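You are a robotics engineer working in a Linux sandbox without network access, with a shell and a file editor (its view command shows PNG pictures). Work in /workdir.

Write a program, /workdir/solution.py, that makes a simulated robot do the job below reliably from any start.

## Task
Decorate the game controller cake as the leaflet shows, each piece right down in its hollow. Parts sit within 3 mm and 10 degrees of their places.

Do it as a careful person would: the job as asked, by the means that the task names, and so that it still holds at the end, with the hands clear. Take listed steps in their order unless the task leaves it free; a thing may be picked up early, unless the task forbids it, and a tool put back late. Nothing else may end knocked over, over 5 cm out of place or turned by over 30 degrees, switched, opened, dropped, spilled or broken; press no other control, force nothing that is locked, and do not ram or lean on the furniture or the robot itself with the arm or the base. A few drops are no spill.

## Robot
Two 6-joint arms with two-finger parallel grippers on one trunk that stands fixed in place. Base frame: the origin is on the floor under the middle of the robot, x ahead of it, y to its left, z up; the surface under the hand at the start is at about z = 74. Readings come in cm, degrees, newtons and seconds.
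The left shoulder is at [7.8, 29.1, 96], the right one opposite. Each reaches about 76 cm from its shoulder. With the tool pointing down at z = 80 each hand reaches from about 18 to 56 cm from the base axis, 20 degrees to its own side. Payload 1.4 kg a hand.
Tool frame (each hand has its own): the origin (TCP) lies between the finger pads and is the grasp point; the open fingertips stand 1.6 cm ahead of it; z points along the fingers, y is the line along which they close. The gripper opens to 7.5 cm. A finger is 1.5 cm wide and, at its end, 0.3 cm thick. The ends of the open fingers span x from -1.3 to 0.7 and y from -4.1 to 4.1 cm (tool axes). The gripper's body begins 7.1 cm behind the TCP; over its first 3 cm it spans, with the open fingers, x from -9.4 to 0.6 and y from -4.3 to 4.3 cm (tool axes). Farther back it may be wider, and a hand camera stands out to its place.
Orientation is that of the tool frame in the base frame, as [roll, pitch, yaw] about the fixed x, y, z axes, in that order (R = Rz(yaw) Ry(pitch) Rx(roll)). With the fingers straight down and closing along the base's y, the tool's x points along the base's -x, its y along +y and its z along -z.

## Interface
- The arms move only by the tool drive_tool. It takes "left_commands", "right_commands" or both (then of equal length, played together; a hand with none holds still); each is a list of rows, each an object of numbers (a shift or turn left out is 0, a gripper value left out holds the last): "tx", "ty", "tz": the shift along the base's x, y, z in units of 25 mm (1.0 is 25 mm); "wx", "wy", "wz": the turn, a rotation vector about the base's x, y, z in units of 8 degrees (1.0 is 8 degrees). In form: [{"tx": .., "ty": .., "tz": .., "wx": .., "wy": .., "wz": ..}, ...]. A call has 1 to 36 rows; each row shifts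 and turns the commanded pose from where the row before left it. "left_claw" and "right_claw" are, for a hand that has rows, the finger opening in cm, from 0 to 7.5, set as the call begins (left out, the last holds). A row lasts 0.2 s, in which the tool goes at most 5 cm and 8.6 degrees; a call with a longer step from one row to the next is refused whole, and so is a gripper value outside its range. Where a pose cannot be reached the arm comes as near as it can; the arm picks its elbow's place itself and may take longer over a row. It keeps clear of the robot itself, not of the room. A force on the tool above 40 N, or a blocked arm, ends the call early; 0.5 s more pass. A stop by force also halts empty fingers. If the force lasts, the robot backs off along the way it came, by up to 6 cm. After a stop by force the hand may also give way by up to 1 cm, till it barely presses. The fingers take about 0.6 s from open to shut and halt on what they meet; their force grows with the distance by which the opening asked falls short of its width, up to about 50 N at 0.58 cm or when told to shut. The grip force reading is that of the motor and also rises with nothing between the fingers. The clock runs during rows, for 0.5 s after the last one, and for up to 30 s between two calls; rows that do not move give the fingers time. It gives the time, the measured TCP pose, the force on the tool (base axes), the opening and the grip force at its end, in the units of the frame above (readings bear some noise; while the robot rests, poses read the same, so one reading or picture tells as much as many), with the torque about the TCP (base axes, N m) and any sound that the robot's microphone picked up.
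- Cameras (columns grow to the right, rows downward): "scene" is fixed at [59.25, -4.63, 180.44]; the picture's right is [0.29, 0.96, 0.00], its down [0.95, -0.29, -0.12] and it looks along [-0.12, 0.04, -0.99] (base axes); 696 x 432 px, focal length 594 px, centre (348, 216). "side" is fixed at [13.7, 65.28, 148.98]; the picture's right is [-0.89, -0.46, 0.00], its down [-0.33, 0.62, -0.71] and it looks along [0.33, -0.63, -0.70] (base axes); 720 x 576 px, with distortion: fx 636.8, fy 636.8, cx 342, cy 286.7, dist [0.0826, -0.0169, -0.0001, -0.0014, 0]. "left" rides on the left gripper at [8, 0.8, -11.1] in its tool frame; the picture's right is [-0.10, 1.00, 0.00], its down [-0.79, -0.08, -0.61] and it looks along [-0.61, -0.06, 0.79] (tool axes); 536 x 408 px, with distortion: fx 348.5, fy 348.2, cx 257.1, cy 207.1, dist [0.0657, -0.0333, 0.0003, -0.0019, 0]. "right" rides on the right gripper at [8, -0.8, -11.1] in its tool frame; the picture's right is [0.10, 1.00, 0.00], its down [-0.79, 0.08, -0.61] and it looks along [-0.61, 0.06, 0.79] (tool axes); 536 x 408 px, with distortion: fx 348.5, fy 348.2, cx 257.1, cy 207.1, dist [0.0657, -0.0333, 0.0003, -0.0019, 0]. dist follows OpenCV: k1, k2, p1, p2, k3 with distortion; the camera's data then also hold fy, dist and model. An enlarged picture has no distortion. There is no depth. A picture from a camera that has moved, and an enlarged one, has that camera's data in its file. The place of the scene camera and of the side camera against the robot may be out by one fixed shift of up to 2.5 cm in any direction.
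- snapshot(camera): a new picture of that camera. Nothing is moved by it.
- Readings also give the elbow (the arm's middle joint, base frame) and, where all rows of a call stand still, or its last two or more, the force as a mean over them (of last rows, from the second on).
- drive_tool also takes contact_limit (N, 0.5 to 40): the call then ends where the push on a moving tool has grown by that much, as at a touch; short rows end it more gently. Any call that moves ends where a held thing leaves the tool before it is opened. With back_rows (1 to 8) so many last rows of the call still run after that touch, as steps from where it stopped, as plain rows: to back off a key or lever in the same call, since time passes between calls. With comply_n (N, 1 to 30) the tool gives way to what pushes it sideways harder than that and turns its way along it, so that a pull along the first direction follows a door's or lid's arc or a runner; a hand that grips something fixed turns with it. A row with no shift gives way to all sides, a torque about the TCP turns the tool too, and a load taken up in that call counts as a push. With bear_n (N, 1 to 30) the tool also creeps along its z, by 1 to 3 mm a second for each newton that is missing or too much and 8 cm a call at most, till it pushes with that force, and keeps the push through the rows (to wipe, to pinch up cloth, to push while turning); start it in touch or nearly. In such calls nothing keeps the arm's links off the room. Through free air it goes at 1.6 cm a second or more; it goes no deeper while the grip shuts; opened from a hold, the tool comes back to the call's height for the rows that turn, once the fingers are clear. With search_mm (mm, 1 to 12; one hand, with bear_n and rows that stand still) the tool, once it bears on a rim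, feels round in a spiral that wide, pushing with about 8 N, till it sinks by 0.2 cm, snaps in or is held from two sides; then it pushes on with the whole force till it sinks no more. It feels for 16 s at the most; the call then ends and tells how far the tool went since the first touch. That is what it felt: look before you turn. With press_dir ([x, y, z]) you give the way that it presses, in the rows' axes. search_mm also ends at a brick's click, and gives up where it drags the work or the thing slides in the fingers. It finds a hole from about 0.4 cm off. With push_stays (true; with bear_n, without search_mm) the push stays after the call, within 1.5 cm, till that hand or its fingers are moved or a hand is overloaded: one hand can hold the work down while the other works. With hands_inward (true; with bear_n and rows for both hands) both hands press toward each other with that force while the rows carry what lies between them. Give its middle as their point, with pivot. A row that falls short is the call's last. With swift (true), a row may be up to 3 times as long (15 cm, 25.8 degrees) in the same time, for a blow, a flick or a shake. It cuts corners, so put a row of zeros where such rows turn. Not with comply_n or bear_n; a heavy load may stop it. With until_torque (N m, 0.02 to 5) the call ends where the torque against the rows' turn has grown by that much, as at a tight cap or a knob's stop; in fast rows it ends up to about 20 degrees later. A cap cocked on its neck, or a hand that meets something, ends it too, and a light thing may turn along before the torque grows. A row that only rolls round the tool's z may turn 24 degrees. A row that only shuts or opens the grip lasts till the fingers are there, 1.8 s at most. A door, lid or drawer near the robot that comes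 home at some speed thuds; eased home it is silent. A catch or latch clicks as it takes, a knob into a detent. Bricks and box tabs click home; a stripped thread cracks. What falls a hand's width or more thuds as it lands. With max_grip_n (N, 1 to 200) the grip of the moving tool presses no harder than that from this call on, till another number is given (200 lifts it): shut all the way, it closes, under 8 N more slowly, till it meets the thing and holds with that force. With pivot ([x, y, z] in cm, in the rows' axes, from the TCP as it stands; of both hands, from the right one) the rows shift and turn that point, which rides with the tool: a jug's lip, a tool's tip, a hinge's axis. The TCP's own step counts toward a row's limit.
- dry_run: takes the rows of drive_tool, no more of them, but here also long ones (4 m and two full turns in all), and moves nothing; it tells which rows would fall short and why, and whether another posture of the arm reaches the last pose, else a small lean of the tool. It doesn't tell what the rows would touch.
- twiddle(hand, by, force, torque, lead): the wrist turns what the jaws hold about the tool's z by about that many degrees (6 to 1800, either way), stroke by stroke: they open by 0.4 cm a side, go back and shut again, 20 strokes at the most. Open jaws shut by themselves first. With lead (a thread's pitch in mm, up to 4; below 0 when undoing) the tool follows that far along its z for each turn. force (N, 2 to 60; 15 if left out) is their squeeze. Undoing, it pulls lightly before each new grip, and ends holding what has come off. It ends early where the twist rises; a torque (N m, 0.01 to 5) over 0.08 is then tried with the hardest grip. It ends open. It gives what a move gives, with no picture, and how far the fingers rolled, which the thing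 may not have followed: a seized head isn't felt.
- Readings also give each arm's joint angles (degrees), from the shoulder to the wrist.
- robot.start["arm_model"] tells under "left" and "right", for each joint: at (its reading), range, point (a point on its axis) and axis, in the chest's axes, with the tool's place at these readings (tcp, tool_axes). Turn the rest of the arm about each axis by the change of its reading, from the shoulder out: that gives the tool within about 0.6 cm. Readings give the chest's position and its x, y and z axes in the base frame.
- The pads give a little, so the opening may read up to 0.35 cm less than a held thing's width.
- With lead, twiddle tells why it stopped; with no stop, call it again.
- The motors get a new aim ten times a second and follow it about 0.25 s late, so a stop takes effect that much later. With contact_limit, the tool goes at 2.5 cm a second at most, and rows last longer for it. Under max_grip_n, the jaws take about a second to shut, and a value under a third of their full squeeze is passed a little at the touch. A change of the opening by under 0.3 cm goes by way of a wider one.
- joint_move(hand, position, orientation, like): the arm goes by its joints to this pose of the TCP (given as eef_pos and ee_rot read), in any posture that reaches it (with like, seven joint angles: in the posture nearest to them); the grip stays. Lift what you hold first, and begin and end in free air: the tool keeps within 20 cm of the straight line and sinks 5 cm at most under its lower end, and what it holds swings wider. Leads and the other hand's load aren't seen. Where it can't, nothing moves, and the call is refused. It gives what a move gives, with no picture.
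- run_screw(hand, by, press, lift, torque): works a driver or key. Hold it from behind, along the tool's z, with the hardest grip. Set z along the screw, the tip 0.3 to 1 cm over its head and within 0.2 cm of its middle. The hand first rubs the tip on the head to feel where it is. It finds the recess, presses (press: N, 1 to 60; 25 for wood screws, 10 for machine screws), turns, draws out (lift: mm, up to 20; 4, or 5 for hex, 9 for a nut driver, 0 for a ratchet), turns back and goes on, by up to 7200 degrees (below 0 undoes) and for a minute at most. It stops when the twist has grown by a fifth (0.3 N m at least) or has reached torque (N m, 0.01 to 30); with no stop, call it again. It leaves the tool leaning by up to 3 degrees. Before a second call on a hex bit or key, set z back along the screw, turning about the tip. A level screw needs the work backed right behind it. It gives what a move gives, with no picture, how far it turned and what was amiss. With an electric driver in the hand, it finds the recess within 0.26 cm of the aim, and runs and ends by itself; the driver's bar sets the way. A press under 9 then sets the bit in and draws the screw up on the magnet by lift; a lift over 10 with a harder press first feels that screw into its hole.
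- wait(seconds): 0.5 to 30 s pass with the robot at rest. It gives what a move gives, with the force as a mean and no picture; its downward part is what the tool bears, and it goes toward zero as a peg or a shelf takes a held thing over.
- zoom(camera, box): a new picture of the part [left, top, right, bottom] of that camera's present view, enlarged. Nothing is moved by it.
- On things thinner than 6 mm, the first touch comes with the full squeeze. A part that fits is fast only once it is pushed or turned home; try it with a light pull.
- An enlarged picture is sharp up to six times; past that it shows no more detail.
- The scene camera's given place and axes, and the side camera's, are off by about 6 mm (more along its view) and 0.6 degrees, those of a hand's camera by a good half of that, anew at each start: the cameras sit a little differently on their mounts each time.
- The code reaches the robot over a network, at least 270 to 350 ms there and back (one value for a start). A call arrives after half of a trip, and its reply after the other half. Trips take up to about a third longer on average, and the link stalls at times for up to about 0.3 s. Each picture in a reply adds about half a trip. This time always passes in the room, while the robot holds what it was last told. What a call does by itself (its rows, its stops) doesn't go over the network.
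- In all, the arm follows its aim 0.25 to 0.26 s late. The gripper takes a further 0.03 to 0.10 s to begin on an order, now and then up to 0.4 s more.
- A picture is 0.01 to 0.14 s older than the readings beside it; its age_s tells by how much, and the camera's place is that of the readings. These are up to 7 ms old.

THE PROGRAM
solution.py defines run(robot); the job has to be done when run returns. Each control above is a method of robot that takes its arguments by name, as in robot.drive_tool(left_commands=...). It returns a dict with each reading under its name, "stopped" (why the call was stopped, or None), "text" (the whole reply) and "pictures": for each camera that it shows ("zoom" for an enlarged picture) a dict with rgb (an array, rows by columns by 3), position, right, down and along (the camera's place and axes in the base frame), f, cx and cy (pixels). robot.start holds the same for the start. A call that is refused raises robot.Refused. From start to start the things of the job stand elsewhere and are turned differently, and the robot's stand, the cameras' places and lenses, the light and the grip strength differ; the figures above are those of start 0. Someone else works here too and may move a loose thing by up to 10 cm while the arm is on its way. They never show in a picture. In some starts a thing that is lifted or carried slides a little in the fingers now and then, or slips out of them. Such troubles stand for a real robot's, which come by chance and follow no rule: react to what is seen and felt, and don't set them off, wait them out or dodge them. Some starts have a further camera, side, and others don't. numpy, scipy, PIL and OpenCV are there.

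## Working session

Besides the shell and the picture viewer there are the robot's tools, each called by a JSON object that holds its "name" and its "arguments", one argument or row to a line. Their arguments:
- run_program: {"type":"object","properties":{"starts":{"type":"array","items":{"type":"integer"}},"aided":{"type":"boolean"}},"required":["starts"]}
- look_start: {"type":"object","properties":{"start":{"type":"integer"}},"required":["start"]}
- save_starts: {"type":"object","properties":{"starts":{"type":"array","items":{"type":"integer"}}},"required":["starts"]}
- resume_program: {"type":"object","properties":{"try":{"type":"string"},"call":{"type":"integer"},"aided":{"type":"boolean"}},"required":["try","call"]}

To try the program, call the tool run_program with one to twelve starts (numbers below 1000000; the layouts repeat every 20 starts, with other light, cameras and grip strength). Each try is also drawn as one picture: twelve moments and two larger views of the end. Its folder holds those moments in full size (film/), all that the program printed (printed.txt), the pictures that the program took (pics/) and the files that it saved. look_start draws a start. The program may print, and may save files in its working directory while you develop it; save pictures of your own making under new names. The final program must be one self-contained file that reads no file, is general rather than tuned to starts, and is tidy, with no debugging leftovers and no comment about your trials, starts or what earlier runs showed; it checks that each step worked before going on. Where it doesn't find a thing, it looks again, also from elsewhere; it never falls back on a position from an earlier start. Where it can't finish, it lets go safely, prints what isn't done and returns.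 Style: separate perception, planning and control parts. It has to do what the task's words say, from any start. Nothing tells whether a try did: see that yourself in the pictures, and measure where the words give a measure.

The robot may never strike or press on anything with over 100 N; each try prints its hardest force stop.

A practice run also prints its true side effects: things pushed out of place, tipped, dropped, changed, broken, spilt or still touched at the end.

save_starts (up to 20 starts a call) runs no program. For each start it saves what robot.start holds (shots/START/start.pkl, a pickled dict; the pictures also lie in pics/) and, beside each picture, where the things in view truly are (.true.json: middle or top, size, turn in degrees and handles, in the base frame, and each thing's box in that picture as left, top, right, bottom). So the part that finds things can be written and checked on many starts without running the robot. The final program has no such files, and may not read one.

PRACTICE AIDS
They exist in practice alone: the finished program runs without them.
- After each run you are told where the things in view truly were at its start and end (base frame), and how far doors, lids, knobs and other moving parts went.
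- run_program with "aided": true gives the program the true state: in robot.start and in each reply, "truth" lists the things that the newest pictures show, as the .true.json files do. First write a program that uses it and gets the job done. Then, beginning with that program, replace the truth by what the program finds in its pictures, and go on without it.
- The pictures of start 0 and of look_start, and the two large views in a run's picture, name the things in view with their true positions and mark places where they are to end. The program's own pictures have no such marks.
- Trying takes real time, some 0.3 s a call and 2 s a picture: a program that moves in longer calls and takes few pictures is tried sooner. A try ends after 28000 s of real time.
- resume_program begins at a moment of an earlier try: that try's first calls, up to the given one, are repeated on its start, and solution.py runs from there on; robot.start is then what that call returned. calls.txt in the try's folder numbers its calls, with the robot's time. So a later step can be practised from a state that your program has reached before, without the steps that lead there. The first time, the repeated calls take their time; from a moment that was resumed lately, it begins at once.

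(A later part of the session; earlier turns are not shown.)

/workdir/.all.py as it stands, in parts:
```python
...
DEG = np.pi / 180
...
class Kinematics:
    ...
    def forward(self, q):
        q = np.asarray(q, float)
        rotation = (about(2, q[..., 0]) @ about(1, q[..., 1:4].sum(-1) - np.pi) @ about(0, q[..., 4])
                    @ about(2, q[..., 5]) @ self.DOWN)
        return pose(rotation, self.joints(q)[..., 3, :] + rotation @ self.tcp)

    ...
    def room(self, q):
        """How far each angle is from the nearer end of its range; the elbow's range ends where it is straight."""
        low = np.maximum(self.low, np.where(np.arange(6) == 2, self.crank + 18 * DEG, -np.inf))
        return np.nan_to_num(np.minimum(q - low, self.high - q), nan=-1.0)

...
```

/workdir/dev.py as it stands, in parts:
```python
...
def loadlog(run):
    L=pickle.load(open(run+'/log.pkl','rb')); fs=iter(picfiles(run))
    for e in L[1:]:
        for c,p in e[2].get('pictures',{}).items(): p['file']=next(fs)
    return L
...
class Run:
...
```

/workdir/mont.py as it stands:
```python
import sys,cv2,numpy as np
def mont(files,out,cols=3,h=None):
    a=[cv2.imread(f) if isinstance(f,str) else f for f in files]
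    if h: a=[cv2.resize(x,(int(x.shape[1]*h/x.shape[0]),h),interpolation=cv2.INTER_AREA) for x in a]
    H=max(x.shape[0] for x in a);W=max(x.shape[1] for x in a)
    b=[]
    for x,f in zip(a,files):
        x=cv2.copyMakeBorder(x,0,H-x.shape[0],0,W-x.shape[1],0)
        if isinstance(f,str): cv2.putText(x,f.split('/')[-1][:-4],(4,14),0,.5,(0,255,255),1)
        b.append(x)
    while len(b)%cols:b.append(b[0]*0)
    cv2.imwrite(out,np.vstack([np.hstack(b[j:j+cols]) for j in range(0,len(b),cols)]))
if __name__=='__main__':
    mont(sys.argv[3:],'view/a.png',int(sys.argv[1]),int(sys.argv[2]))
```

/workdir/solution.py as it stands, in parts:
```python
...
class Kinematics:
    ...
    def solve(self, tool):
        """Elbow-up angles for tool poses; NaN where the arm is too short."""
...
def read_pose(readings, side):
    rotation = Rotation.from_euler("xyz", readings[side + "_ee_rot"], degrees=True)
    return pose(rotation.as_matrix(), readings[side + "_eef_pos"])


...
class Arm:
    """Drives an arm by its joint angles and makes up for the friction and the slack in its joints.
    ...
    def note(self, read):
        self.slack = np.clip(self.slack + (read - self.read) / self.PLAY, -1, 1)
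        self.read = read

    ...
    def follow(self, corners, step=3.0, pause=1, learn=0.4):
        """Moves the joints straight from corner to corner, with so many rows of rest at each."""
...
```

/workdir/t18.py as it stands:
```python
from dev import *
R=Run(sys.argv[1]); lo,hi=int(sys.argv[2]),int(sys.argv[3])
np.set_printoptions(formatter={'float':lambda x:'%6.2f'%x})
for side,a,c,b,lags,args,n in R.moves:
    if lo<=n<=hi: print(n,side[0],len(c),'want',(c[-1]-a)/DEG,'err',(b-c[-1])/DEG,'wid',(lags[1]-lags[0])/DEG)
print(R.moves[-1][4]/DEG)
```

```bash
cd /workdir && cat exp/base.py exp/e9.py | head -200; ls runs/016_start10 runs/016_start10/pics | head -30; head -30 runs/016_start10/calls.txt | cut -c1-250
```

```text
import pickle, time
np.set_printoptions(precision=2,suppress=True,linewidth=160)
def strip(r):
    return {k:(v if k!='pictures' else {c:{a:b for a,b in p.items() if a!='rgb'} for c,p in v.items()}) for k,v in r.items() if k!='text' or len(v)<200 or r.get('stopped')}
def rd(r,h): return pose(Rotation.from_euler('xyz',r[h+'_ee_rot'],degrees=True).as_matrix(),r[h+'_eef_pos'])
def proj(p, P):
    d=np.array(P,float)-p['position']
    z=d@p['along']
    return np.array([p['cx']+p['f']*(d@p['right'])/z,p['cy']+p['f']*(d@p['down'])/z])
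def tool(pos,lean=0,az=0,yaw=0):
    return pose(about(2,az*DEG)@about(1,-lean*DEG)@about(2,(yaw-az)*DEG)@Kinematics.DOWN,pos)
class X:
    def __init__(s,robot):
        s.robot=robot; s.st=robot.start; s.log=[('start',{},strip(s.st),None)]; s.r=s.st
        s.K={h:Kinematics(s.st['arm_model'][h],np.array(s.st['chest position'])) for h in('left','right')}
        s.cmd={h:s.K[h].solve(rd(s.st,h)) for h in s.K}
    def call(s,name,tag=None,**kw):
        r=getattr(s.robot,name)(**kw)
        s.log.append((name,kw,strip(r),dict(cmd={h:q.copy() for h,q in s.cmd.items()},tag=tag)))
        if 'time' in r and 'left_eef_pos' in r: s.r=r
        if r.get('stopped'):
            print('STOP',r['text'][:300])
            for h in s.K:
                if h+'_commands' in kw: s.cmd[h]=s.q(h)
        return r
    def q(s,h): return s.K[h].solve(rd(s.r,h))
    def path(s,h,qs,tag=None,**kw):
        K=s.K[h]; T=K.forward(s.cmd[h]); rows=[]
        for q in qs:
            U=K.forward(q); d=difference(U,T); T=U
            rows.append(dict(zip(('tx','ty','tz','wx','wy','wz'),map(float,np.r_[d[:3]/2.5,d[3:]/8/DEG]))))
        s.cmd[h]=np.array(qs[-1])
        return s.call('drive_tool',tag,**{h+'_commands':rows},**kw)
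    def goq(s,h,q,hold=0,tag=None,step=3.,**kw):
        K=s.K[h]; d=difference(K.forward(q),K.forward(s.cmd[h]))
        n=int(max(np.linalg.norm(d[:3])/step,np.linalg.norm(d[3:])/DEG/6,np.abs(q-s.cmd[h]).max()/DEG/6))+1
        return s.path(h,list(np.linspace(s.cmd[h],q,n+1)[1:])+[q]*hold,tag,**kw)
    def go(s,h,T,**kw):
        q=s.K[h].solve(T)
        if s.K[h].room(q).min()<0: print('unreachable',T[:3,3],q/DEG); return None
        return s.goq(h,q,**kw)
    def zoom(s,cam,P,k,tag=None):
        p=s.st['pictures'][cam]; H,W=p['rgb'].shape[:2]
        c=proj(p,P) if len(P)==3 else np.array(P,float)
        c=np.clip(c,[W/2/k,H/2/k],[W-W/2/k,H-H/2/k])
        return s.call('zoom',tag,camera=cam,box=[float(c[0]-W/2/k),float(c[1]-H/2/k),float(c[0]+W/2/k),float(c[1]+H/2/k)])
    def save(s): pickle.dump(s.log,open('log.pkl','wb'))

LAG=np.array([[-.35,-1.3,-1.0,-.9,-.65,-.8],[.35,1.7,1.2,1.0,.65,.85]])*DEG
PLAY=np.array([.17,.1,.1,.1,.1,.13])*DEG
class Y(X):
    def __init__(s,robot):
        X.__init__(s,robot); s.lag={h:LAG.copy() for h in s.K}; s.slack={h:np.zeros(6) for h in s.K}
        s.mount={h:inverse(rd(s.st,h))@pose(np.c_[p['right'],p['down'],p['along']],p['position']) for h,p in s.st['pictures'].items() if h in s.K}
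    def to(s,h,T,**kw):
        K=s.K[h]; qt=K.solve(T)
        if K.room(qt).min()<3*DEG: print('unreachable',h,T[:3,3]); return False
        q=s.q(h); d=qt-q; lag=s.lag[h]; side=(d<0).astype(int); I=np.arange(6)
        aim=qt-lag[side,I]; e=difference(K.forward(aim),K.forward(s.cmd[h]))
        n=int(max(np.linalg.norm(e[:3])/3,np.linalg.norm(e[3:])/DEG/6,np.abs(d).max()/DEG/6))+2
        s.path(h,list(np.linspace(s.cmd[h],aim,n+1)[1:])+[aim,aim,qt-lag.mean(0)],**kw)
        q2=s.q(h); big=np.abs(d)>.5*DEG
        lag[side[big],I[big]]+=.35*(q2-qt)[big]
        s.slack[h]=np.clip(s.slack[h]+(q2-q)/PLAY,-1,1)
        return True
    def look(s,h,tag,c=(268,204),k=1):
        s.zoom(h,c,k,dict(tag=tag,side=h,slack=s.slack[h].copy(),opening=s.r[h+'_gripper_width']))
    def viewpoint(s,h,P,dist,lean,yaw,row=85):
        T=tool((0,0,0),lean,yaw,yaw); C=T@s.mount[h]
        ray=C[:3,:3]@unit([0,(row-207)/348.,1])
        return shifted(T,np.array(P)-dist*ray-C[:3,3])
def run(robot):
    x=Y(robot); cake=None
    for t in x.st['truth']:
        if 'controller cake' in t['name']: cake=np.array(t['centre'])+[0,0,3]
    def polar(sg,r,az,z,lean,yaw): return tool((6+r*np.cos(az*DEG),sg*(30+r*np.sin(az*DEG)),z),lean,sg*yaw,sg*yaw)
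    for h,sg in(('left',1),('right',-1)): x.to(h,polar(sg,18,5,98,5,5))
    for h,sg in(('left',1),('right',-1)):
        for i,a in enumerate(((25,8,99,5,8),(33,4,103,15,4),(37,-32,102,15,-15),(29,-42,99,5,-15))):
            x.to(h,polar(sg,*a)); x.look(h,'survey')
            if i in(0,3): x.look(h,'fingers',(257,190),1.8)
        az=np.degrees(np.arctan2(cake[1]-sg*30,cake[0]-6)); K=x.K[h]
        for dy,l0 in((sg*30,10),(sg*3,45),(-sg*30,20)):
            C=[(abs(lean-l0)+abs(d-30)+abs(e-dy)*.5,x.viewpoint(h,cake,d,lean,az+e)) for lean in range(0,50,5) for d in range(28,46,3) for e in(dy,dy/2,0)]
            C=[c for c in C if K.room(K.solve(c[1])).min()>6*DEG and K.solve(c[1])[2]>55*DEG and c[1][2,3]>91]
            if C and x.to(h,min(C,key=lambda c:c[0])[1]): x.look(h,'cake',(257,100),1.4)
        for t in x.st['truth']:
            if not any(k in t['name'] for k in ('sugar','thumb')): continue
            P=np.array(t['centre'])
            if (P[1]>cake[1])!=(sg>0): continue
            az=np.degrees(np.arctan2(P[1]-sg*30,P[0]-6))
            C=[(abs(lean-10)+d,x.viewpoint(h,P,d,lean,az,130)) for lean in range(0,45,5) for d in range(24,40,2)]
            C=[c for c in C if K.room(K.solve(c[1])).min()>6*DEG and K.solve(c[1])[2]>55*DEG and c[1][2,3]>86]
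            if C and x.to(h,min(C,key=lambda c:c[0])[1]): x.look(h,dict(name=t['name'],centre=t['centre'],tilt=t['tilt'],yaw=t['yaw']),(257,130),2.8)
        x.to(h,polar(sg,18,5,98,5,5))
    x.save()
runs/016_start10:
calls.txt
ev.pkl
film
film.png
pics
printed.txt
solution.py

runs/016_start10/pics:
000_left.json
000_left.png
000_right.json
000_right.png
000_scene.json
000_scene.png
000_side.json
000_side.png
008_zoom.json
008_zoom.png
009_zoom.json
009_zoom.png
011_zoom.json
011_zoom.png
014_zoom.json
014_zoom.png
016_zoom.json
016_zoom.png
020_zoom.json
020_zoom.png
1 1.4 s drive_tool
2 4.4 s drive_tool
3 5.8 s drive_tool
4 9.0 s drive_tool
5 11.3 s drive_tool
6 11.6 s zoom
7 12.5 s zoom
8 15.8 s drive_tool
9 16.2 s zoom
10 19.5 s drive_tool
11 19.8 s zoom
12 22.4 s drive_tool
13 22.7 s zoom
14 26.1 s drive_tool
15 28.3 s drive_tool
16 28.7 s zoom
17 29.8 s zoom
18 34.1 s drive_tool
19 34.4 s zoom
20 37.8 s drive_tool
21 38.1 s zoom
22 40.7 s drive_tool
23 41.0 s zoom
24 44.4 s drive_tool
25 78.7 s drive_tool
26 79.0 s zoom
27 82.9 s drive_tool
28 83.2 s zoom
29 86.3 s drive_tool
30 86.6 s zoom
```

```bash
cd /workdir && python t18.py runs/016_start10 0 40 | cut -c1-170
```

```text
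0 l 1 want [ 33.32 -25.67  23.42  -2.26   0.30 -27.72] err [ -0.44  -0.82   0.29  -0.37   0.31   0.20] wid [  1.00   3.00   2.20   1.90   1.30   1.85]
0 r 1 want [-37.03 -31.98  31.11  -3.67  -0.18  31.33] err [  0.14  -1.28   0.17   0.31  -0.80  -0.10] wid [  1.00   3.00   2.20   1.90   1.30   1.85]
0 l 1 want [  3.44  16.20 -15.84   0.53  -0.31  -0.20] err [ -0.09   0.27   0.01   0.32   0.06  -0.35] wid [  1.17   2.67   2.08   1.75   1.18   1.93]
2 l 1 want [ -3.96   9.04 -19.37  -0.32  -0.03   0.35] err [  0.09   0.29  -0.59  -0.60  -0.08  -0.05] wid [  1.21   2.56   2.09   1.63   1.20   1.79]
3 l 1 want [-36.08   8.91  -8.71   1.07   4.37  16.50] err [ -0.05   0.20  -0.46   0.54  -0.10  -0.19] wid [  1.25   2.45   1.85   1.39   1.17   1.81]
4 l 1 want [ -7.51 -10.46  20.29  -0.35  -2.09   8.17] err [  0.33  -0.25   0.61  -0.27   0.18  -0.19] wid [  1.23   2.37   1.67   1.17   1.21   1.88]
5 l 1 want [ 44.26 -23.36  23.74  -0.97  -2.20 -24.32] err [ -0.32  -0.49  -0.10   0.30   0.22   0.38] wid [  1.36   2.26   1.43   1.06   1.28   1.96]
5 r 1 want [ -3.13  16.66 -15.72  -0.14   0.80   0.09] err [  0.11   0.65  -0.63  -0.22   0.04   0.32] wid [  1.05   2.60   2.13   2.03   0.98   1.89]
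7 r 1 want [  4.00   8.75 -18.88   0.40  -0.07  -0.40] err [ -0.16   0.15  -0.05   0.30  -0.05  -0.07] wid [  1.10   2.34   1.88   1.94   0.96   1.76]
8 r 1 want [ 36.19   8.93  -9.18   0.47  -4.40 -16.41] err [  0.11  -0.02   0.42  -0.02   0.48  -0.07] wid [  1.16   2.28   1.86   1.82   0.94   1.73]
9 r 1 want [  7.46 -10.18  19.32   0.39   1.77  -7.96] err [ -0.20  -0.02  -0.09   0.39  -0.11  -0.05] wid [  1.12   2.29   2.03   1.83   1.14   1.70]
10 r 1 want [-44.40 -23.51  24.45  -1.60   2.20  24.56] err [  0.05  -0.32  -0.07  -0.21  -0.21  -0.21] wid [  1.20   2.28   2.07   1.67   1.18   1.68]
10 l 1 want [-33.39  59.57 -68.91  -4.75  -9.06 -32.99] err [ -0.18   0.29  -0.02  -0.99  -0.11   0.00] wid [  1.48   2.07   1.47   1.18   1.37   2.11]
11 l 1 want [ -2.13 -25.42  55.32 -39.09   7.79  31.55] err [ -0.03   0.46  -0.05   0.56   0.10   0.01] wid [  1.41   1.95   1.46   0.78   1.33   2.11]
12 l 1 want [ -7.16  12.45 -32.69  23.24  13.21  35.03] err [  0.08  -0.59   0.43  -0.18  -0.26  -0.13] wid [  1.40   2.13   1.48   1.01   1.29   2.11]
13 l 1 want [ 43.05 -45.82  44.92  21.35 -11.87 -33.82] err [  0.05  -1.06   0.34   0.12  -0.01   0.13] wid [  1.43   2.37   1.65   1.08   1.40   2.16]
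13 r 1 want [ 38.01  61.54 -67.62   2.87 -13.13 -52.41] err [  0.11  -1.05   1.15  -0.35   0.58   0.11] wid [  1.22   2.15   2.10   1.59   1.26   1.77]
14 r 1 want [  2.19 -24.61  51.16 -55.46  11.77  56.77] err [ -0.13   0.54  -0.13   0.48  -0.13  -0.34] wid [  1.18   2.55   2.50   1.73   1.50   1.81]
15 r 1 want [ -5.12  25.82 -52.02  44.03  12.79  33.45] err [  0.09  -0.37   0.23  -0.55  -0.24  -0.16] wid [  1.23   2.77   2.55   1.92   1.55   1.95]
16 r 1 want [-35.16 -61.49  67.21   9.43 -11.36 -37.23] err [  0.12  -0.24   0.17   0.27  -0.01  -0.01] wid [  1.26   2.91   2.64   2.14   1.64   2.01]
16 l 1 want [  9.85  67.80 -63.52  -7.96   5.92  68.18] err [  0.36  -0.41   0.61  -0.56  -0.24  -0.28] wid [  1.41   1.97   1.52   1.03   1.40   2.21]
17 l 1 want [ -2.98 -23.48  51.20 -68.09 -19.42 -81.63] err [  0.11   0.65   0.14   0.46   0.18  -0.02] wid [  1.27   2.13   1.76   0.81   1.49   2.32]
18 l 1 want [ -4.53  14.27 -29.09  42.01  13.15  14.31] err [  0.10  -0.54   0.47  -0.47  -0.19   0.25] wid [  1.31   2.39   1.70   0.99   1.57   2.31]
19 l 3 want [-19.42 -18.90  36.68 -25.73  39.41  54.73] err [  0.13   0.28   0.27   0.42  -0.11  -0.09] wid [  1.35   2.61   1.89   1.18   1.64   2.22]
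20 l 3 want [ 21.26   2.61 -10.10  27.67 -32.28  15.14] err [ -0.08  -0.15   0.14   0.01  -0.06   0.58] wid [  1.40   2.50   1.78   1.35   1.68   2.25]
21 l 1 want [-25.96 -29.39  44.03 -43.83  26.81 -29.57] err [ -0.08  -0.25  -0.08   0.14  -0.30  -0.07] wid [  1.44   2.56   1.84   1.35   1.66   2.02]
22 l 1 want [ 16.05  55.35 -92.76  70.55 -26.21  60.22] err [ -0.05  -0.02  -0.34   0.02   0.16  -0.04] wid [  1.40   2.46   1.87   1.41   1.78   1.99]
23 l 1 want [ -8.39 -19.75  45.70 -70.03   6.97 -87.43] err [  0.06   0.77  -0.29   0.35   0.01  -0.06] wid [  1.42   2.46   1.74   1.40   1.85   2.01]
24 l 1 want [ -4.82 -21.68  17.55  39.25 -13.94 -13.63] err [  0.08  -0.28   0.10  -0.21  -0.18  -0.26] wid [  1.45   2.77   1.86   1.54   1.84   1.98]
25 l 1 want [ 31.38 -10.42  26.20 -33.41 -38.23 -53.39] err [ -0.08  -0.10  -0.01  -0.09   0.31   0.35] wid [  1.48   2.66   1.81   1.62   1.77   1.88]
26 r 1 want [ 45.59  50.26 -29.15 -22.10  -6.12 -39.60] err [  0.50   0.39  -0.01  -0.58   0.19  -0.17] wid [  1.31   2.82   2.57   2.03   1.64   2.01]
27 r 1 want [-12.77 -42.00  64.92 -58.11  24.76  64.57] err [ -0.22  -0.39  -0.17   0.94  -0.06   0.12] wid [  1.11   2.66   2.57   1.80   1.71   1.94]
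28 r 1 want [ -6.60  28.23 -43.45  48.60 -19.65 -21.52] err [  0.01  -0.34  -0.00  -0.18   0.01  -0.07] wid [  1.02   2.51   2.64   2.17   1.74   1.89]
29 r 1 want [ 36.33 -18.35  30.18 -11.85 -44.49 -77.72] err [ -1.38   0.03  -0.57   0.23   2.01   2.75] wid [  1.02   2.64   2.64   2.24   1.74   1.86]
30 r 1 want [-44.52  13.14 -21.88  11.74  37.39  32.23] err [ -0.45   1.89  -2.17   1.46   0.40   1.85] wid [  1.42   2.66   2.87   2.34   2.14   2.26]
31 r 1 want [-16.17 -24.96  37.80 -44.40  15.98  56.20] err [  0.98   0.69  -1.10   1.79  -1.50   0.85] wid [  1.24   2.26   2.47   1.94   1.98   1.86]
32 r 1 want [ -1.36  65.16 -103.77  72.17 -17.36 -102.45] err [ -0.64   1.81  -4.02   1.77   1.01   1.92] wid [  1.64   2.53   2.87   2.34   2.38   1.52]
33 r 3 want [ -3.86 -17.29  39.71 -58.76  11.59  91.24] err [  0.31   0.71  -1.61   2.17  -0.56   1.28] wid [  1.38   2.13   2.47   1.94   2.78   1.92]
34 l 1 want [-12.71  20.63 -33.15  23.66  34.23  37.94] err [ -0.14  -0.11   0.36  -0.46   0.02  -0.11] wid [  1.51   2.62   1.82   1.59   1.90   2.02]
35 l 2 want [  0.27   3.75   2.40  -5.73   0.26   0.47] err [ -0.04   0.25  -0.18   0.04   0.25   0.38] wid [  1.46   2.66   1.96   1.78   1.89   2.07]
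35 l 2 want [  0.04   3.87   2.19  -6.17  -0.25  -0.38] err [  0.11   0.07  -0.20   0.33  -0.17  -0.05] wid [  1.47   2.56   2.03   1.79   1.79   1.91]
35 l 5 want [  0.00  -8.69  -5.98  14.65   0.00  -0.00] err [  0.14   0.43  -0.20   0.11  -0.01  -0.01] wid [  1.43   2.53   2.11   1.93   1.72   1.89]
36 l 1 want [-27.81  28.09 -46.58  19.04  10.31  41.04] err [ -0.45   0.29  -0.70   0.54  -0.07  -0.23] wid [  1.43   2.71   2.03   1.88   1.72   1.89]
36 r 1 want [ 29.64   2.90 -25.59  37.09  35.82  50.54] err [  0.72  -0.64  -0.70   0.19  -1.50   0.65] wid [  1.50   1.85   2.87   2.34   3.01   1.52]
38 l 1 want [  0.54   0.75   1.33  -2.21  -0.13   0.02] err [  0.02  -0.12  -0.04  -0.07  -0.06   0.10] wid [  1.25   2.59   1.76   1.67   1.75   1.99]
38 l 1 want [ -0.02   0.42   0.77  -0.96   0.06  -0.10] err [  0.03  -0.34   1.01  -0.52   0.12  -0.43] wid [  1.24   2.64   1.77   1.64   1.72   1.95]
40 l 1 want [  0.00   0.00   0.39  -0.70  -0.70   0.22] err [  0.03   0.15  -0.23  -0.00  -0.20  -0.02] wid [  1.24   2.77   1.37   1.43   1.68   1.77]
40 l 1 want [  0.00   0.00   0.00   0.19   0.11   0.00] err [  0.00   0.04  -0.03   0.02   0.11   0.03] wid [  1.24   2.77   1.51   1.43   1.56   1.79]
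[[ -0.25  -0.28  -1.98  -0.30  -2.33   0.74]
 [  0.97   2.05  -0.25   2.93   1.09   2.17]]
```

```bash
cd /workdir && grep -l joint_move exp/*.py; grep -l "search_mm\|bear_n" exp/*.py; cat > t19.py <<'E'
from dev import *
R=Run(sys.argv[1])
np.set_printoptions(formatter={'float':lambda x:'%6.1f'%x})
for side,a,c,b,lags,args,n in R.moves:
    K=R.B[side].kinematics
    if 26<=n<=33 and side=='right': print(n,a/DEG,c[-1]/DEG,'room',K.room(c[-1])/DEG, K.forward(c[-1])[:3,3])
print(K.low/DEG,K.high/DEG,K.crank/DEG)
L=loadlog('data/s29')
for e in L[1:4]: print(e[0],e[2].keys(), e[2].get('text'))
E
python t19.py runs/016_start10
```

```text
26 [  -5.1  -15.4  117.2   73.5   -0.0   -0.1] [  40.5   34.8   88.0   51.4   -6.1  -39.7] room [ 132.5   83.2   56.3   36.6   81.9   78.3] [  35.7   -3.3   85.0]
27 [  40.9   35.1   88.2   50.7   -6.0  -39.9] [  28.2   -6.9  153.1   -7.4   18.8   24.7] room [ 144.8   81.1   21.9   80.6   69.2   93.3] [  30.8  -12.6   84.7]
28 [  28.0   -7.2  152.8   -6.5   18.7   24.8] [  21.4   21.1  109.4   42.1   -1.0    3.3] room [ 151.6   96.9   65.6   45.9   87.0  114.7] [  36.7  -18.6   84.9]
29 [  21.3   20.7  109.3   41.8   -1.0    3.3] [  57.6    2.4  139.5   30.0  -45.5  -74.4] room [ 115.4   90.4   35.5   58.0   42.5   43.6] [  26.8  -13.7   84.8]
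30 [  56.2    2.2  139.1   30.2  -43.5  -71.7] [  11.7   15.4  117.2   42.0   -6.1  -39.5] room [ 159.7  102.6   57.8   46.0   81.9   78.5] [  35.2  -22.9   84.9]
31 [  11.2   17.2  115.0   43.4   -5.7  -37.6] [  -5.0   -7.8  152.8   -1.0   10.3   18.6] room [ 143.0   80.2   22.2   87.0   77.7   99.4] [  34.1  -30.9   83.6]
32 [  -4.0   -7.0  151.7    0.7    8.8   19.5] [  -5.4   58.1   47.9   72.9   -8.6  -82.9] room [ 142.6   59.9   16.2   15.1   79.4   35.1] [  55.5  -32.9   84.4]
33 [  -6.0   59.5   44.9   74.0   -7.5  -81.0] [  -9.9   42.2   84.6   15.3    4.1   10.3] room [ 138.1   75.8   52.9   72.7   83.9  107.7] [  59.6  -38.9   84.1]
[-148.0  -88.0    2.0  -88.0  -88.0 -118.0] [ 173.0  118.0  175.0   88.0   88.0  118.0] 13.75493877258549
drive_tool dict_keys(['stopped', 'time', 'left_eef_pos', 'left_ee_rot', 'left_wrist_force', 'left_torque', 'left_gripper_width', 'left_finger_force', 'left_joint angles', 'left_elbow', 'right_eef_pos', 'right_ee_rot', 'right_wrist_force', 'right_torque', 'right_gripper_width', 'right_finger_force', 'right_joint angles', 'right_elbow', "left joints allow a turn about the tool's z of", 'chest position', 'chest axes', 'truth', 'pictures']) None
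drive_tool dict_keys(['stopped', 'time', 'left_eef_pos', 'left_ee_rot', 'left_wrist_force', 'left_torque', 'left_gripper_width', 'left_finger_force', 'left_joint angles', 'left_elbow', 'right_eef_pos', 'right_ee_rot', 'right_wrist_force', 'right_torque', 'right_gripper_width', 'right_finger_force', 'right_joint angles', 'right_elbow', "right joints allow a turn about the tool's z of", 'chest position', 'chest axes', 'truth', 'pictures']) None
drive_tool dict_keys(['stopped', 'time', 'left_eef_pos', 'left_ee_rot', 'left_wrist_force', 'left_torque', 'left_gripper_width', 'left_finger_force', 'left_joint angles', 'left_elbow', 'right_eef_pos', 'right_ee_rot', 'right_wrist_force', 'right_torque', 'right_gripper_width', 'right_finger_force', 'right_joint angles', 'right_elbow', "left joints allow a turn about the tool's z of", 'chest position', 'chest axes', 'truth', 'pictures']) None
```

```bash
cd /workdir && cat > exp/e10.py <<'E'
import pickle
np.set_printoptions(precision=2,suppress=True,linewidth=200)
LOG=[]
class Proxy:
    def __init__(s,r): s._r=r; s.start=r.start; s.Refused=r.Refused
    def __getattr__(s,name):
        def f(**k):
            r=getattr(s._r,name)(**k); LOG.append((name,k,{a:b for a,b in r.items() if a not in('pictures','truth')})); return r
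        return f
def run(robot):
    robot=Proxy(robot); arms=[Arm(robot,s) for s in('left','right')]; l,r=arms; l.other,r.other=r,l
    def mv(a,q,**k):
        a.follow([np.array(q)*DEG],learn=0,**k); print(a.side,'err',(a.angles/DEG-q), 'q-aim',(a.read-a.aim)/DEG)
    for a in arms: a.follow([a.home],learn=0)
    print(LOG[-1][2]['text'])
    up=np.array([0,-10,0,10,0,0])
    mv(r,np.array([21.3,20.7,109.3,41.8,-1,3.3])+up)
    mv(r,np.array([57.6,2.4,139.5,30,-45.5,-74.4])+up*.5); print(LOG[-1][2]['text'][:700])
    mv(r,np.array([21.3,20.7,109.3,41.8,-1,3.3])+up)
    mv(r,np.array([57.6,2.4,139.5,30,-45.5,-74.4])); print(LOG[-1][2]['text'][:700])
    mv(r,np.array([21.3,20.7,109.3,41.8,-1,3.3])+up)
    def jm(a,q):
        T=a.kinematics.forward(q); t=LOG[-1][2]['time']
        rep=robot.joint_move(hand=a.side,position=T[:3,3].tolist(),orientation=Rotation.from_matrix(T[:3,:3]).as_euler('xyz',degrees=True).tolist(),like=list(LOG[-1][2][a.side+'_joint angles']))
        a.note(a.kinematics.solve(read_pose(rep,a.side))); a.aim=q
        print('jm q-aim',(a.read-q)/DEG,'dt',rep['time']-t, rep['text'][:200].replace('\n',' | '))
    jm(r,r.aim)
    mv(r,np.array([11.3,15.7,109.3,46.8,-6,8.3])+up)
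    mv(r,np.array([21.3,20.7,109.3,41.8,-1,3.3])+up)
    jm(r,r.home)
    mv(r,np.array([21.3,20.7,109.3,41.8,-1,3.3])+up)
    jm(r,r.aim+np.array([1,0,0,0,0,0])*DEG)
    mv(r,np.array([11.3,15.7,109.3,46.8,-6,8.3])+up)
    pickle.dump(LOG,open('log.pkl','wb'))
E
cat > bexp.sh <<'E'
#!/bin/bash
# bexp.sh file : all sources + an experiment's own run()
cd /workdir; (echo "import os; os.environ['OMP_NUM_THREADS']=os.environ['OPENBLAS_NUM_THREADS']='1'"; cat src/[a-z]_*.py; cat "$@") > solution.py; python -m py_compile solution.py
E
chmod +x bexp.sh; ./bexp.sh exp/e10.py
```

```text
(no output)
```

{"name": "run_program", "arguments": {
  "starts": [10],
  "aided": true
}}

```text
start 10: the program ran to its end; ended at 39 s after 14 calls; force stops 0; side effects: none; picture: runs/017_start10/film.png
truly, at the start (base frame, cm): controller cake middle [51.7, 2.3, 77.0], turned -85.0 degrees; pink sugar button middle [37.3, -18.3, 75.0], turned -141.0 degrees; green sugar button middle [36.1, -23.1, 75.0], turned 118.0 degrees; yellow sugar button middle [63.6, -32.3, 75.0], turned 5.0 degrees; orange sugar button middle [36.4, -3.5, 75.0], turned -151.0 degrees; sugar cross middle [43.9, 32.9, 75.9], turned 80.0 degrees; sugar bar middle [54.2, 35.2, 75.9], turned 95.0 degrees; chocolate thumb stick middle [61.8, 37.8, 76.4], turned -74.0 degrees; sugar bar middle [37.0, 22.4, 74.9], turned -137.0 degrees; chocolate thumb stick middle [63.0, 26.1, 76.4], turned -34.0 degrees; red sugar button middle [46.5, -30.5, 75.9], turned 90.0 degrees; button board middle [51.5, -26.5, 74.5], turned -90.0 degrees; stick board middle [51.5, 29.5, 75.4], turned -90.0 degrees
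truly, at the end (base frame, cm): controller cake middle [51.7, 2.3, 77.0], turned -85.0 degrees; pink sugar button middle [37.3, -18.3, 75.0], turned -141.0 degrees; green sugar button middle [36.1, -23.1, 75.0], turned 118.0 degrees; yellow sugar button middle [63.6, -32.3, 75.0], turned 5.0 degrees; orange sugar button middle [36.4, -3.5, 75.0], turned -151.0 degrees; sugar cross middle [43.9, 32.9, 75.9], turned 80.0 degrees; sugar bar middle [54.2, 35.2, 75.9], turned 95.0 degrees; chocolate thumb stick middle [61.8, 37.8, 76.4], turned -74.0 degrees; sugar bar middle [37.0, 22.4, 74.9], turned -137.0 degrees; chocolate thumb stick middle [63.0, 26.1, 76.4], turned -34.0 degrees; red sugar button middle [46.5, -30.5, 75.9], turned 90.0 degrees; button board middle [51.5, -26.5, 74.5], turned -90.0 degrees; stick board middle [51.5, 29.5, 75.4], turned -90.0 degrees

right_wrist_force: [-0.4, -4.7, 0.7]
right_torque: [0.01, 0.07, 0.01]
right_gripper_width: 7.51
right_finger_force: 0.1
right_joint angles: [57.4, -3.6, 0.0, 140.0, 34.6, 134.8, 74.1]
right_elbow: [6.17, -29.57, 122.3]
right joints allow a turn about the tool's z of: [40.0, -120.0]
chest position: [-0.02, -0.02, 95.99]
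chest axes
right err [ 0.19 -0.02  0.37 -0.13 -0.36 -0.28] q-aim [ 0.02  0.18  0.47 -0.08 -0.36 -0.12]
right err [-0.46 -0.75  0.06 -0.1   0.97  0.89] q-aim [-0.29 -0.55  0.16 -0.05  0.97  0.79]
time: 22.0
left_eef_pos: [23.89, 31.61, 98.0]
left_ee_rot: [179.8, 5.8, -175.0]
left_wrist_force: [-1.5, -0.9, -0.7]
left_torque: [0.03, 0.0, 0.02]
left_gripper_width: 7.49
left_finger_force: 0.1
left_joint angles: [-4.9, -16.0, 0.0, 117.6, 72.7, 90.2, 0.1]
left_elbow: [0.82, 29.38, 121.23]
right_eef_pos: [26.77, -13.65, 84.9]
right_ee_rot: [-176.2, 45.1, 161.6]
right_wrist_force: [1.8, 3.1, 0.3]
right_torque: [-0.05, 0.14, 0.05]
right_gripper_width: 7.51
right_finger_force: 0.1
right_joint angles: [57.3, 1.5, 0.0, 139.7, 29.9, 134.5, 73.6]
right_elbow: [7.53, -27.63, 122.34]
right joints allow a turn about the tool's z of: [40.0, -130.0]
chest position: [-0.02, -0.02, 95.99]
chest axes: [[1
right err [-0.5   0.17 -0.55  0.45  0.65 -0.29] q-aim [-0.67  0.37 -0.45  0.5   0.65 -0.14]
jm q-aim [-0.51  0.36 -0.43  0.49  0.55 -0.1 ] dt 1.0 time: 27.3 | left_eef_pos: [23.9, 31.61, 98.0] | left_ee_rot: [179.8, 5.8, -175.0] | left_wrist_force: [-2.0, 0.6, -0.9] | left_torque: [-0.03, -0.06, -0.01] | left_gripper_width: 7.49 | left_finger_force: 0.1 | le
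right err [ 0.43 -0.31  0.15 -0.3   0.1  -0.02] q-aim [ 0.26 -0.11  0.25 -0.25  0.1   0.14]
right err [ 0.12  0.67  0.05 -0.49 -0.23 -0.49] q-aim [ 0.29  0.87  0.15 -0.44 -0.23 -0.59]
jm q-aim [ 0.45  0.26 -1.07 -2.51 -1.05  1.04] dt 1.1999999999999993 time: 33.0 | left_eef_pos: [23.9, 31.57, 98.03] | left_ee_rot: [179.8, 5.8, -175.1] | left_wrist_force: [-2.8, -0.6, -1.4] | left_torque: [0.02, -0.04, -0.02] | left_gripper_width: 7.49 | left_finger_force: 0.1 | l
right err [-0.16  0.7  -0.71  0.58  0.68  0.13] q-aim [ 0.01  0.9  -0.61  0.63  0.68  0.28]
jm q-aim [-0.41  0.88 -0.62  0.65  0.57  0.2 ] dt 1.0 time: 37.0 | left_eef_pos: [23.91, 31.58, 98.03] | left_ee_rot: [179.8, 5.8, -175.1] | left_wrist_force: [-1.6, -0.2, -1.4] | left_torque: [0.0, -0.06, -0.01] | left_gripper_width: 7.49 | left_finger_force: 0.1 | l
right err [ 0.19 -0.71  0.28 -0.12  0.24  0.11] q-aim [ 0.02 -0.51  0.38 -0.07  0.24  0.26]
```

```bash
cd /workdir && python - <<'E'
import pickle
L=pickle.load(open('runs/017_start10/log.pkl','rb'))
t=0
for n,k,r in L:
    rows=k.get('right_commands') or k.get('left_commands') or []
    print(n,len(rows),round(r['time']-t,2),repr(r['text'][r['text'].find('chest axes')+60:][:300]), r['stopped']); t=r['time']
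E
sed -n 45,75p runs/016_start10/calls.txt | tr '\n' ';'; grep -n "" runs/016_start10/printed.txt | sed -n 1,22p | cut -c1-150
```

```text
drive_tool 11 3.0 '0]]' None
drive_tool 12 3.2 '0]]' None
drive_tool 11 3.1 '0]]' None
drive_tool 17 4.3 '0]]' None
drive_tool 17 4.2 '0]]' None
drive_tool 17 4.2 '0]]' None
drive_tool 17 4.3 '0]]' None
joint_move 0 1.0 '0]]' None
drive_tool 7 2.2 '0]]' None
drive_tool 7 2.3 '0]]' None
joint_move 0 1.2 '.0001, 0.0, 1.0]]' None
drive_tool 10 3.0 '0]]' None
joint_move 0 1.0 '0]]' None
drive_tool 7 2.2 '0]]' None
45 148.5 s drive_tool;46 148.8 s zoom;47 154.6 s drive_tool;48 154.9 s zoom;49 158.9 s drive_tool;50 159.2 s zoom;51 165.8 s drive_tool;52 166.1 s zoom;53 171.5 s drive_tool;54 171.8 s zoom;55 176.4 s drive_tool;56 176.8 s zoom;57 180.6 s drive_tool;58 180.9 s zoom;59 186.8 s drive_tool;60 187.1 s zoom;61 191.6 s drive_tool;62 191.9 s zoom;63 196.5 s drive_tool;64 196.9 s zoom;65 201.5 s drive_tool;66 201.8 s zoom;67 206.2 s drive_tool;68 206.4 s zoom;69 210.7 s drive_tool;70 211.0 s zoom;71 217.7 s drive_tool;72 217.9 s zoom;73 224.4 s drive_tool;74 224.7 s zoom;75 227.8 s drive_tool;1:[16] cake [50.03  3.75 79.93] -83.8 2 1
2:[18] locate stick [59.6  39.62 76.28] tilt 0 s[0.84 0.92] n280 el [56, 26]
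3:[20] locate bar [51.64 36.8  75.93] tilt 52 s[0.85 0.52] n237 el [56, 24]
4:[22] locate cross [41.64 34.25 75.86] tilt 0 s[0.88 0.86] n407 el [63, 25]
5:[24] locate stick [59.85 25.35 80.09] tilt 29 s[0.38 0.02] n377 el [59, 24]
6:[26] locate bar [34.85 23.51 74.91] tilt 0 s[0.87 0.9 ] n269 el [62, 26]
7:[28] locate orange button [35.09 -2.5  75.06] tilt 0 s[0.83 0.88] n238 el [62, 25]
8:[30] locate pink button [ 36.5  -17.24  74.93] tilt 0 s[0.92 0.42] n237 el [62, 25]
9:[32] locate green button [ 35.42 -21.98  74.95] tilt 0 s[0.83 0.85] n242 el [64, 34]
10:[34] locate yellow button [ 63.22 -30.08  74.68] tilt 0 s[0.93 0.91] n246 el [61, 35]
11:[34] ===== cross t 340 cpu 69
12:[35] refit pick [-0.13  0.14 -0.05] [0.14 0.22 0.55] s [0.95] 224
13:[35]   trim [ 0.02 -0.02 -0.02] -> [ 0.02 -0.02 -0.02] 0
14:[35] shut left 4.96 lean 15
15:[36] refit check_hold [ 0.12 -0.03 -0.04] [ 0.07 -0.16  0.09] s [0.96] 188
16:[36] dest (array([51.56, 12.77, 80.28]), 'tilt 0', True, 'bend 53')
17:[37]   anchor left [ 0.11  0.02 -0.1 ] 0.90 226
18:[38]   anchor right [ 0.12  0.04 -0.07] 0.79 261
19:[38] refit measure [-0.03 -0.    0.03] [0.06 0.12 0.01] s [0.93 0.89] 325
20:[38]   piece-seat [ 0.31 -0.32  2.96] tilt 0.2 yaw -0.5
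21:[39]   anchor left [-0.13 -0.16 -0.04] 0.91 151
22:[40]   anchor right [-0.01  0.   -0.01] 0.83 148
```

```bash
cd /workdir && for f in e2 e3 e4 e5; do echo "## $f"; cat exp/$f.py | cut -c1-200; done; python t18.py runs/016_start10 40 70 | grep " l " | cut -c1-125 | head -40
```

```text
## e2

def run(robot):
    x=X(robot); rng=np.random.default_rng(1)
    cake=[t for t in x.st['truth'] if 'cake' in t['name']][0]
    C=pose(about(2,cake['yaw']*DEG),np.r_[cake['centre'][:2],80])
    x.go('left',tool([25,45,97],yaw=30)); x.go('right',tool([25,-45,97],yaw=-30))
    for u in (-7,7): x.zoom('scene',carry(C,[[u,0,0]])[0],6,'cake')
    x.zoom('scene',C[:3,3],3,'cake')
    for h,sg in (('left',1),('right',-1)):
        K=x.K[h]; n=0
        x.go(h,tool([40,sg*20,97]))
        while n<26:
            P=carry(C,[[rng.uniform(-9,9),rng.uniform(-3,5),rng.uniform(4,10)]])[0]
            az=np.degrees(np.arctan2(P[1]-sg*30,P[0]-6))
            T=tool(P,rng.uniform(0,35),az+rng.uniform(-50,50),az+rng.uniform(-60,60))
            if K.room(K.solve(T)).min()<3*DEG: continue
            if carry(T,[[9.5,0,-11]])[0,2]<86: continue
            x.go(h,T,hold=1,tag='view'); x.call('snapshot','view',camera=h); n+=1
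        # staircase
        q0=K.solve(tool(C[:3,3]+[-2,0,7],20,-sg*25,-sg*25)); x.goq(h,q0)
        for i,k in enumerate(list(range(1,9))+list(range(7,-9,-1))+list(range(-7,1))):
            x.goq(h,q0+k*DEG*np.array([.3,.4,.4,.5,.5,.5]),tag='stair')
            if i%2==1: x.call('snapshot','stair',camera=h)
        x.go(h,tool([40,sg*20,97])); x.go(h,tool([25,sg*45,97],yaw=sg*30))
    x.save()
## e3

def run(robot):
    x=X(robot); h='left'; K=x.K[h]
    x.go('right',tool([25,-45,97],yaw=-30))
    T=tool([56,30,88],25,0,0)
    x.go(h,T)
    for i in range(4): x.go(h,T,hold=1,tag='still')
    for name,d,n in (('down',-EZ,30),('up',EZ,45),('in',-EX,30),('out',EX,35),('left',EY,12),('right',-EY,16)):
        for i in range(n):
            T=shifted(T,d*.1); x.go(h,T,tag=name)
    x.save()
## e4

def run(robot):
    x=X(robot); rng=np.random.default_rng(1)
    x.go('right',tool([25,-45,97],yaw=-30)); x.go('left',tool([25,45,97],yaw=30))
    things=x.st['truth']
    first=abs([t for t in things if 'cake' in t['name']][0]['centre'][0]-40.4)<.2
    if first:
        h='left'; sp=x.st['pictures']['scene']
        x.go(h,tool([45,25,100],40,0,0))
        P=np.array([55,22,110.])
        ray=unit(P-sp['position'])
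        for name in ('y','x'):
            z=unit(EX-ray*(ray@EX))
            if name=='y': y=ray; R=np.c_[np.cross(y,z),y,z]
            else: R=np.c_[ray,np.cross(z,ray),z]
            for w in (7.5,0):
                x.go(h,pose(R,P),hold=4,left_claw=w)
                T=rd(x.r,h)
                x.zoom('scene',carry(T,[[-1,0,-2]])[0],6,'finger'+name); x.zoom('scene',carry(T,[[-1,0,-9]])[0],2.4,'hand'+name)
        x.go(h,tool([45,25,100],40,0,0))
        for h,sg in (('left',1),('right',-1)):
            x.go(h,tool([36,sg*20,90],0,0,0))
            for w in (0,1.2,2,3.2,5,7.5):
                x.path(h,[x.cmd[h]]*4,**{h+'_claw':w}); x.call('snapshot','open',camera=h); x.zoom(h,[257,175],2.2 if w>3.5 else 4,'open')
            x.go(h,tool([25,sg*45,97],yaw=sg*30))
    for t in things:
        if not any(k in t['name'] for k in ('sugar','stick')) or 'board' in t['name']: continue
        if not first and t['tilt']==0 and 'cross' not in t['name']: continue
        P=np.array(t['centre']); h,sg=('left',1) if P[1]>0 else ('right',-1); K=x.K[h]
        az=np.degrees(np.arctan2(P[1]-sg*30,P[0]-6))
        for dy in (-50,0,50):
            for lean in (0,10,20,30,40):
                T=tool(P+[0,0,0],lean,az,az+dy); T=shifted(T,-carry(pose(T[:3,:3]),[[-1.5,0,5.5]])[0]+[0,0,1.])
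                if K.room(K.solve(T)).min()>8*DEG: break
            else: continue
            if dy==-50: x.go(h,shifted(T,[-2,0,9]))
            x.go(h,T,hold=1)
            r=x.call('snapshot',t['name'],camera=h)
            x.zoom(h,proj(r['pictures'][h],P),2.5,t['name'])
        x.go(h,shifted(T,[-3,0,10]))
    x.save()
## e5

def run(robot):
    x=X(robot); rng=np.random.default_rng(1)
    things=x.st['truth']
    first=abs([t for t in things if 'cake' in t['name']][0]['centre'][0]-40.4)<.2
    if first:
        h='left'; K=x.K[h]
        x.go(h,tool([45,25,100],40,0,0))
        for name,cam in (('y','scene'),('x','scene')):
            sp=x.st['pictures'][cam]; best=None
            for k in range(3000):
                P=rng.uniform([40,0,92],[62,30,105]); ray=unit(P-sp['position']); a=rng.normal(size=3)
                z=unit(a-ray*(ray@a))
                if name=='y': y=ray*rng.choice([-1,1]); R=np.c_[np.cross(y,z),y,z]
                else: R=np.c_[ray,np.cross(z,ray),z]
                m=K.room(K.solve(pose(R,P))).min()
                if best is None or m>best[0]: best=(m,pose(R,P))
            print(best)
            for w in (7.5,0):
                x.go(h,best[1],hold=4,left_claw=w)
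                T=rd(x.r,h)
                x.zoom(cam,carry(T,[[-1,0,-2]])[0],6,'finger'+name); x.zoom(cam,carry(T,[[-1,0,-11]])[0],2.0,'hand'+name)
        x.go(h,tool([25,45,97],yaw=30),left_claw=7.5)
        for h,sg in (('right',-1),):
            x.go(h,tool([36,sg*20,90],0,0,0))
            for w in (0,1.2,2,3.2,5,7.5):
                x.path(h,[x.cmd[h]]*4,**{h+'_claw':w}); x.call('snapshot','open',camera=h); x.zoom(h,[257,175],2.2 if w>3.5 else 4,'open')
    for t in things:
        if not any(k in t['name'] for k in ('button',)) or 'board' in t['name']: continue
        if not first and t['tilt']==0 and 'pink' not in t['name']: continue
        P=np.array(t['centre']); h,sg=('left',1) if P[1]>0 else ('right',-1); K=x.K[h]
        az=np.degrees(np.arctan2(P[1]-sg*30,P[0]-6))
        for dy in (-50,0,50):
            for lean in (10,20,30,40):
                T=tool(P+[0,0,0],lean,az,az+dy); T=shifted(T,-carry(pose(T[:3,:3]),[[-1.5,0,4.]])[0]+[0,0,1.5])
                if K.room(K.solve(T)).min()>8*DEG: break
            else: continue
            if dy==-50: x.go(h,shifted(T,[-2,0,9]))
            x.go(h,T,hold=1)
            r=x.call('snapshot',t['name'],camera=h)
            x.zoom(h,proj(r['pictures'][h],P),3.5,t['name'])
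        x.go(h,shifted(T,[-3,0,10]))
    x.save()
40 l 1 want [  0.00   0.00   0.39  -0.70  -0.70   0.22] err [  0.03   0.15  -0.23  -0.00  -0.20  -0.02] wid [  1.24   2.77   
40 l 1 want [  0.00   0.00   0.00   0.19   0.11   0.00] err [  0.00   0.04  -0.03   0.02   0.11   0.03] wid [  1.24   2.77   
42 l 1 want [  0.00   0.00  -0.28   0.26   0.13   0.35] err [ -0.03   0.22  -0.23   0.14   0.26   0.17] wid [  1.24   2.77   
42 l 1 want [  0.00   0.00  -0.18   0.25  -0.14   0.00] err [  0.00  -0.17   0.13   0.05   0.06  -0.02] wid [  1.24   2.77   
42 l 1 want [  0.00   0.00   0.19  -0.33   0.00   0.20] err [  0.00   0.10   0.17  -0.28  -0.00   0.10] wid [  1.24   2.77   
42 l 1 want [ -0.19   1.29   0.06  -0.79   0.47  -0.29] err [ -0.00  -0.41   0.19  -0.10   0.11  -0.01] wid [  1.24   2.77   
42 l 2 want [  0.00  -0.89  -1.86   2.75  -0.00  -0.00] err [  0.05   0.28   0.39  -0.54   0.02  -0.04] wid [  1.24   2.77   
42 l 1 want [  0.00  -0.27  -0.66   0.93  -0.00  -0.00] err [  0.03   0.34  -0.45   0.11  -0.01  -0.04] wid [  1.24   2.89   
44 l 1 want [  0.00  -0.49  -1.42   1.91   0.00  -0.00] err [ -0.01   0.45  -0.25   0.09   0.05   0.00] wid [  1.24   3.02   
44 l 1 want [ -0.00  -0.22  -0.75   0.97   0.00   0.00] err [  0.07   0.08  -0.31   0.09  -0.04  -0.00] wid [  1.24   3.20   
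44 l 1 want [ -1.25 -42.90  70.26 -26.46  21.00  38.17] err [  0.13  -0.74   0.17   0.02  -0.39  -0.39] wid [  1.24   3.23   
45 l 3 want [  0.22   6.38   2.77  -8.68   0.56  -0.31] err [  0.04   0.28  -0.40   0.21  -0.16  -0.30] wid [  1.29   2.94   
45 l 3 want [ -0.04   6.63   2.78  -9.49   0.16   0.30] err [ -0.01   0.13  -0.05   0.03  -0.12  -0.22] wid [  1.28   2.83   
45 l 6 want [  0.00 -13.66  -6.92  20.56  -0.00   0.00] err [ -0.00  -0.35   0.66  -0.13   0.06  -0.00] wid [  1.27   2.78   
46 l 3 want [ -0.47  49.79 -77.51  23.85 -53.32 -121.58] err [ -0.01   0.37  -0.42   0.69   0.03  -0.22] wid [  1.27   2.63  
48 l 1 want [  0.00   0.86   0.50  -1.60  -0.58  -0.23] err [ -0.04  -0.60  -0.57   0.32   0.19   0.17] wid [  1.27   2.49   
48 l 1 want [  0.04   0.84   1.37  -1.37  -0.19  -0.17] err [  0.13  -0.22  -0.14   0.06  -0.00  -0.12] wid [  1.27   2.73   
50 l 1 want [  0.00   0.00   1.33  -1.43  -1.41   0.32] err [  0.09   0.40  -0.52   0.44   0.65   0.06] wid [  1.22   2.81   
50 l 1 want [  0.00   0.00  -0.22   0.17  -0.94   0.00] err [  0.00  -0.20   0.56  -0.03  -0.26   0.03] wid [  1.22   2.81   
50 l 1 want [ -0.44   0.00  -0.44   0.00   1.65   0.00] err [  0.02   0.06  -0.97   0.05   0.05   0.04] wid [  1.22   2.81   
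52 l 1 want [  0.00   0.00   0.76  -0.27   0.00   0.32] err [  0.00   0.38  -0.09  -0.10  -0.10   0.17] wid [  1.23   2.81   
52 l 1 want [  0.00   0.00  -0.65   0.80   0.00  -0.49] err [  0.01  -0.09   0.72  -0.45   0.01   0.16] wid [  1.23   2.81   
52 l 1 want [  0.00   0.00  -0.54   0.26   0.00   0.00] err [ -0.01  -0.10  -0.15   0.51   0.00   0.00] wid [  1.23   2.81   
54 l 1 want [  0.00   0.00   0.15  -0.58   0.00   0.22] err [ -0.02   0.06   1.22  -1.23  -0.12   0.09] wid [  1.23   2.81   
54 l 1 want [  0.00   0.00  -1.34   1.37   0.12  -0.26] err [  0.00   0.03  -0.79   0.47   0.07  -0.02] wid [  1.23   2.81   
54 l 1 want [  0.00   0.00   0.74  -0.43  -0.07   0.00] err [ -0.01   0.05  -0.14   0.09  -0.19   0.01] wid [  1.23   2.81   
54 l 1 want [  0.10   1.14   0.60  -1.30  -0.13  -0.27] err [  0.03  -0.42   0.12  -0.03  -0.20   0.04] wid [  1.23   2.81   
54 l 2 want [  0.00  -0.77  -2.01   2.77   0.00   0.00] err [ -0.03   0.38  -0.14   0.30  -0.02   0.00] wid [  1.23   2.81   
54 l 1 want [ -0.00  -0.22  -0.74   0.96   0.00   0.00] err [  0.02   0.16   0.98  -0.58  -0.04  -0.03] wid [  1.23   2.97   
56 l 2 want [  0.00  -0.77  -3.15   3.91   0.00   0.00] err [ -0.05   0.57  -0.05   0.04  -0.13   0.03] wid [  1.23   3.03   
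56 l 1 want [  0.00  -0.14  -0.88   1.02   0.00   0.00] err [ -0.06   0.07   0.78  -0.58  -0.01   0.01] wid [  1.23   3.26   
56 l 3 want [ 30.70 -31.31  62.14 -54.80  26.19  56.61] err [ -0.05   0.43  -0.26   0.76   0.24   0.13] wid [  1.23   3.29   
57 l 3 want [ -0.43   4.52   2.02  -7.29   0.65   0.55] err [  0.21  -0.08  -0.32   0.60  -0.29  -0.31] wid [  1.25   3.11   
57 l 3 want [ -0.21   4.94   1.49  -6.62   0.29   0.31] err [ -0.00  -0.18   0.23   0.14  -0.14  -0.16] wid [  1.34   3.14   
57 l 1 want [  0.00   0.13   0.00  -0.52   0.14   0.13] err [  0.04   0.02  -0.14  -0.29   0.03   0.27] wid [  1.33   3.22   
57 l 1 want [  0.00   0.00   0.00   0.54  -0.11  -0.22] err [  0.01   0.02  -0.03   0.18  -0.30  -0.05] wid [  1.33   3.21   
57 l 1 want [  0.00   0.00   0.00  -0.15   0.26   0.00] err [  0.03  -0.03   0.13  -0.08   0.41  -0.03] wid [  1.33   3.21   
57 l 5 want [ -0.00 -10.32  -3.85  14.16   0.00   0.00] err [ -0.03  -0.15   0.26  -0.60   0.18   0.03] wid [  1.33   3.21   
58 l 3 want [-57.27  -5.50   1.40  42.00   0.15 -10.03] err [ -0.16   0.49   0.75  -0.42  -0.04  -0.05] wid [  1.33   3.15   
59 l 4 want [  1.58  -0.39  16.59 -27.36  -2.37  -1.23] err [  0.00   0.16  -0.37   0.37  -0.07   0.04] wid [  1.27   2.95   
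```

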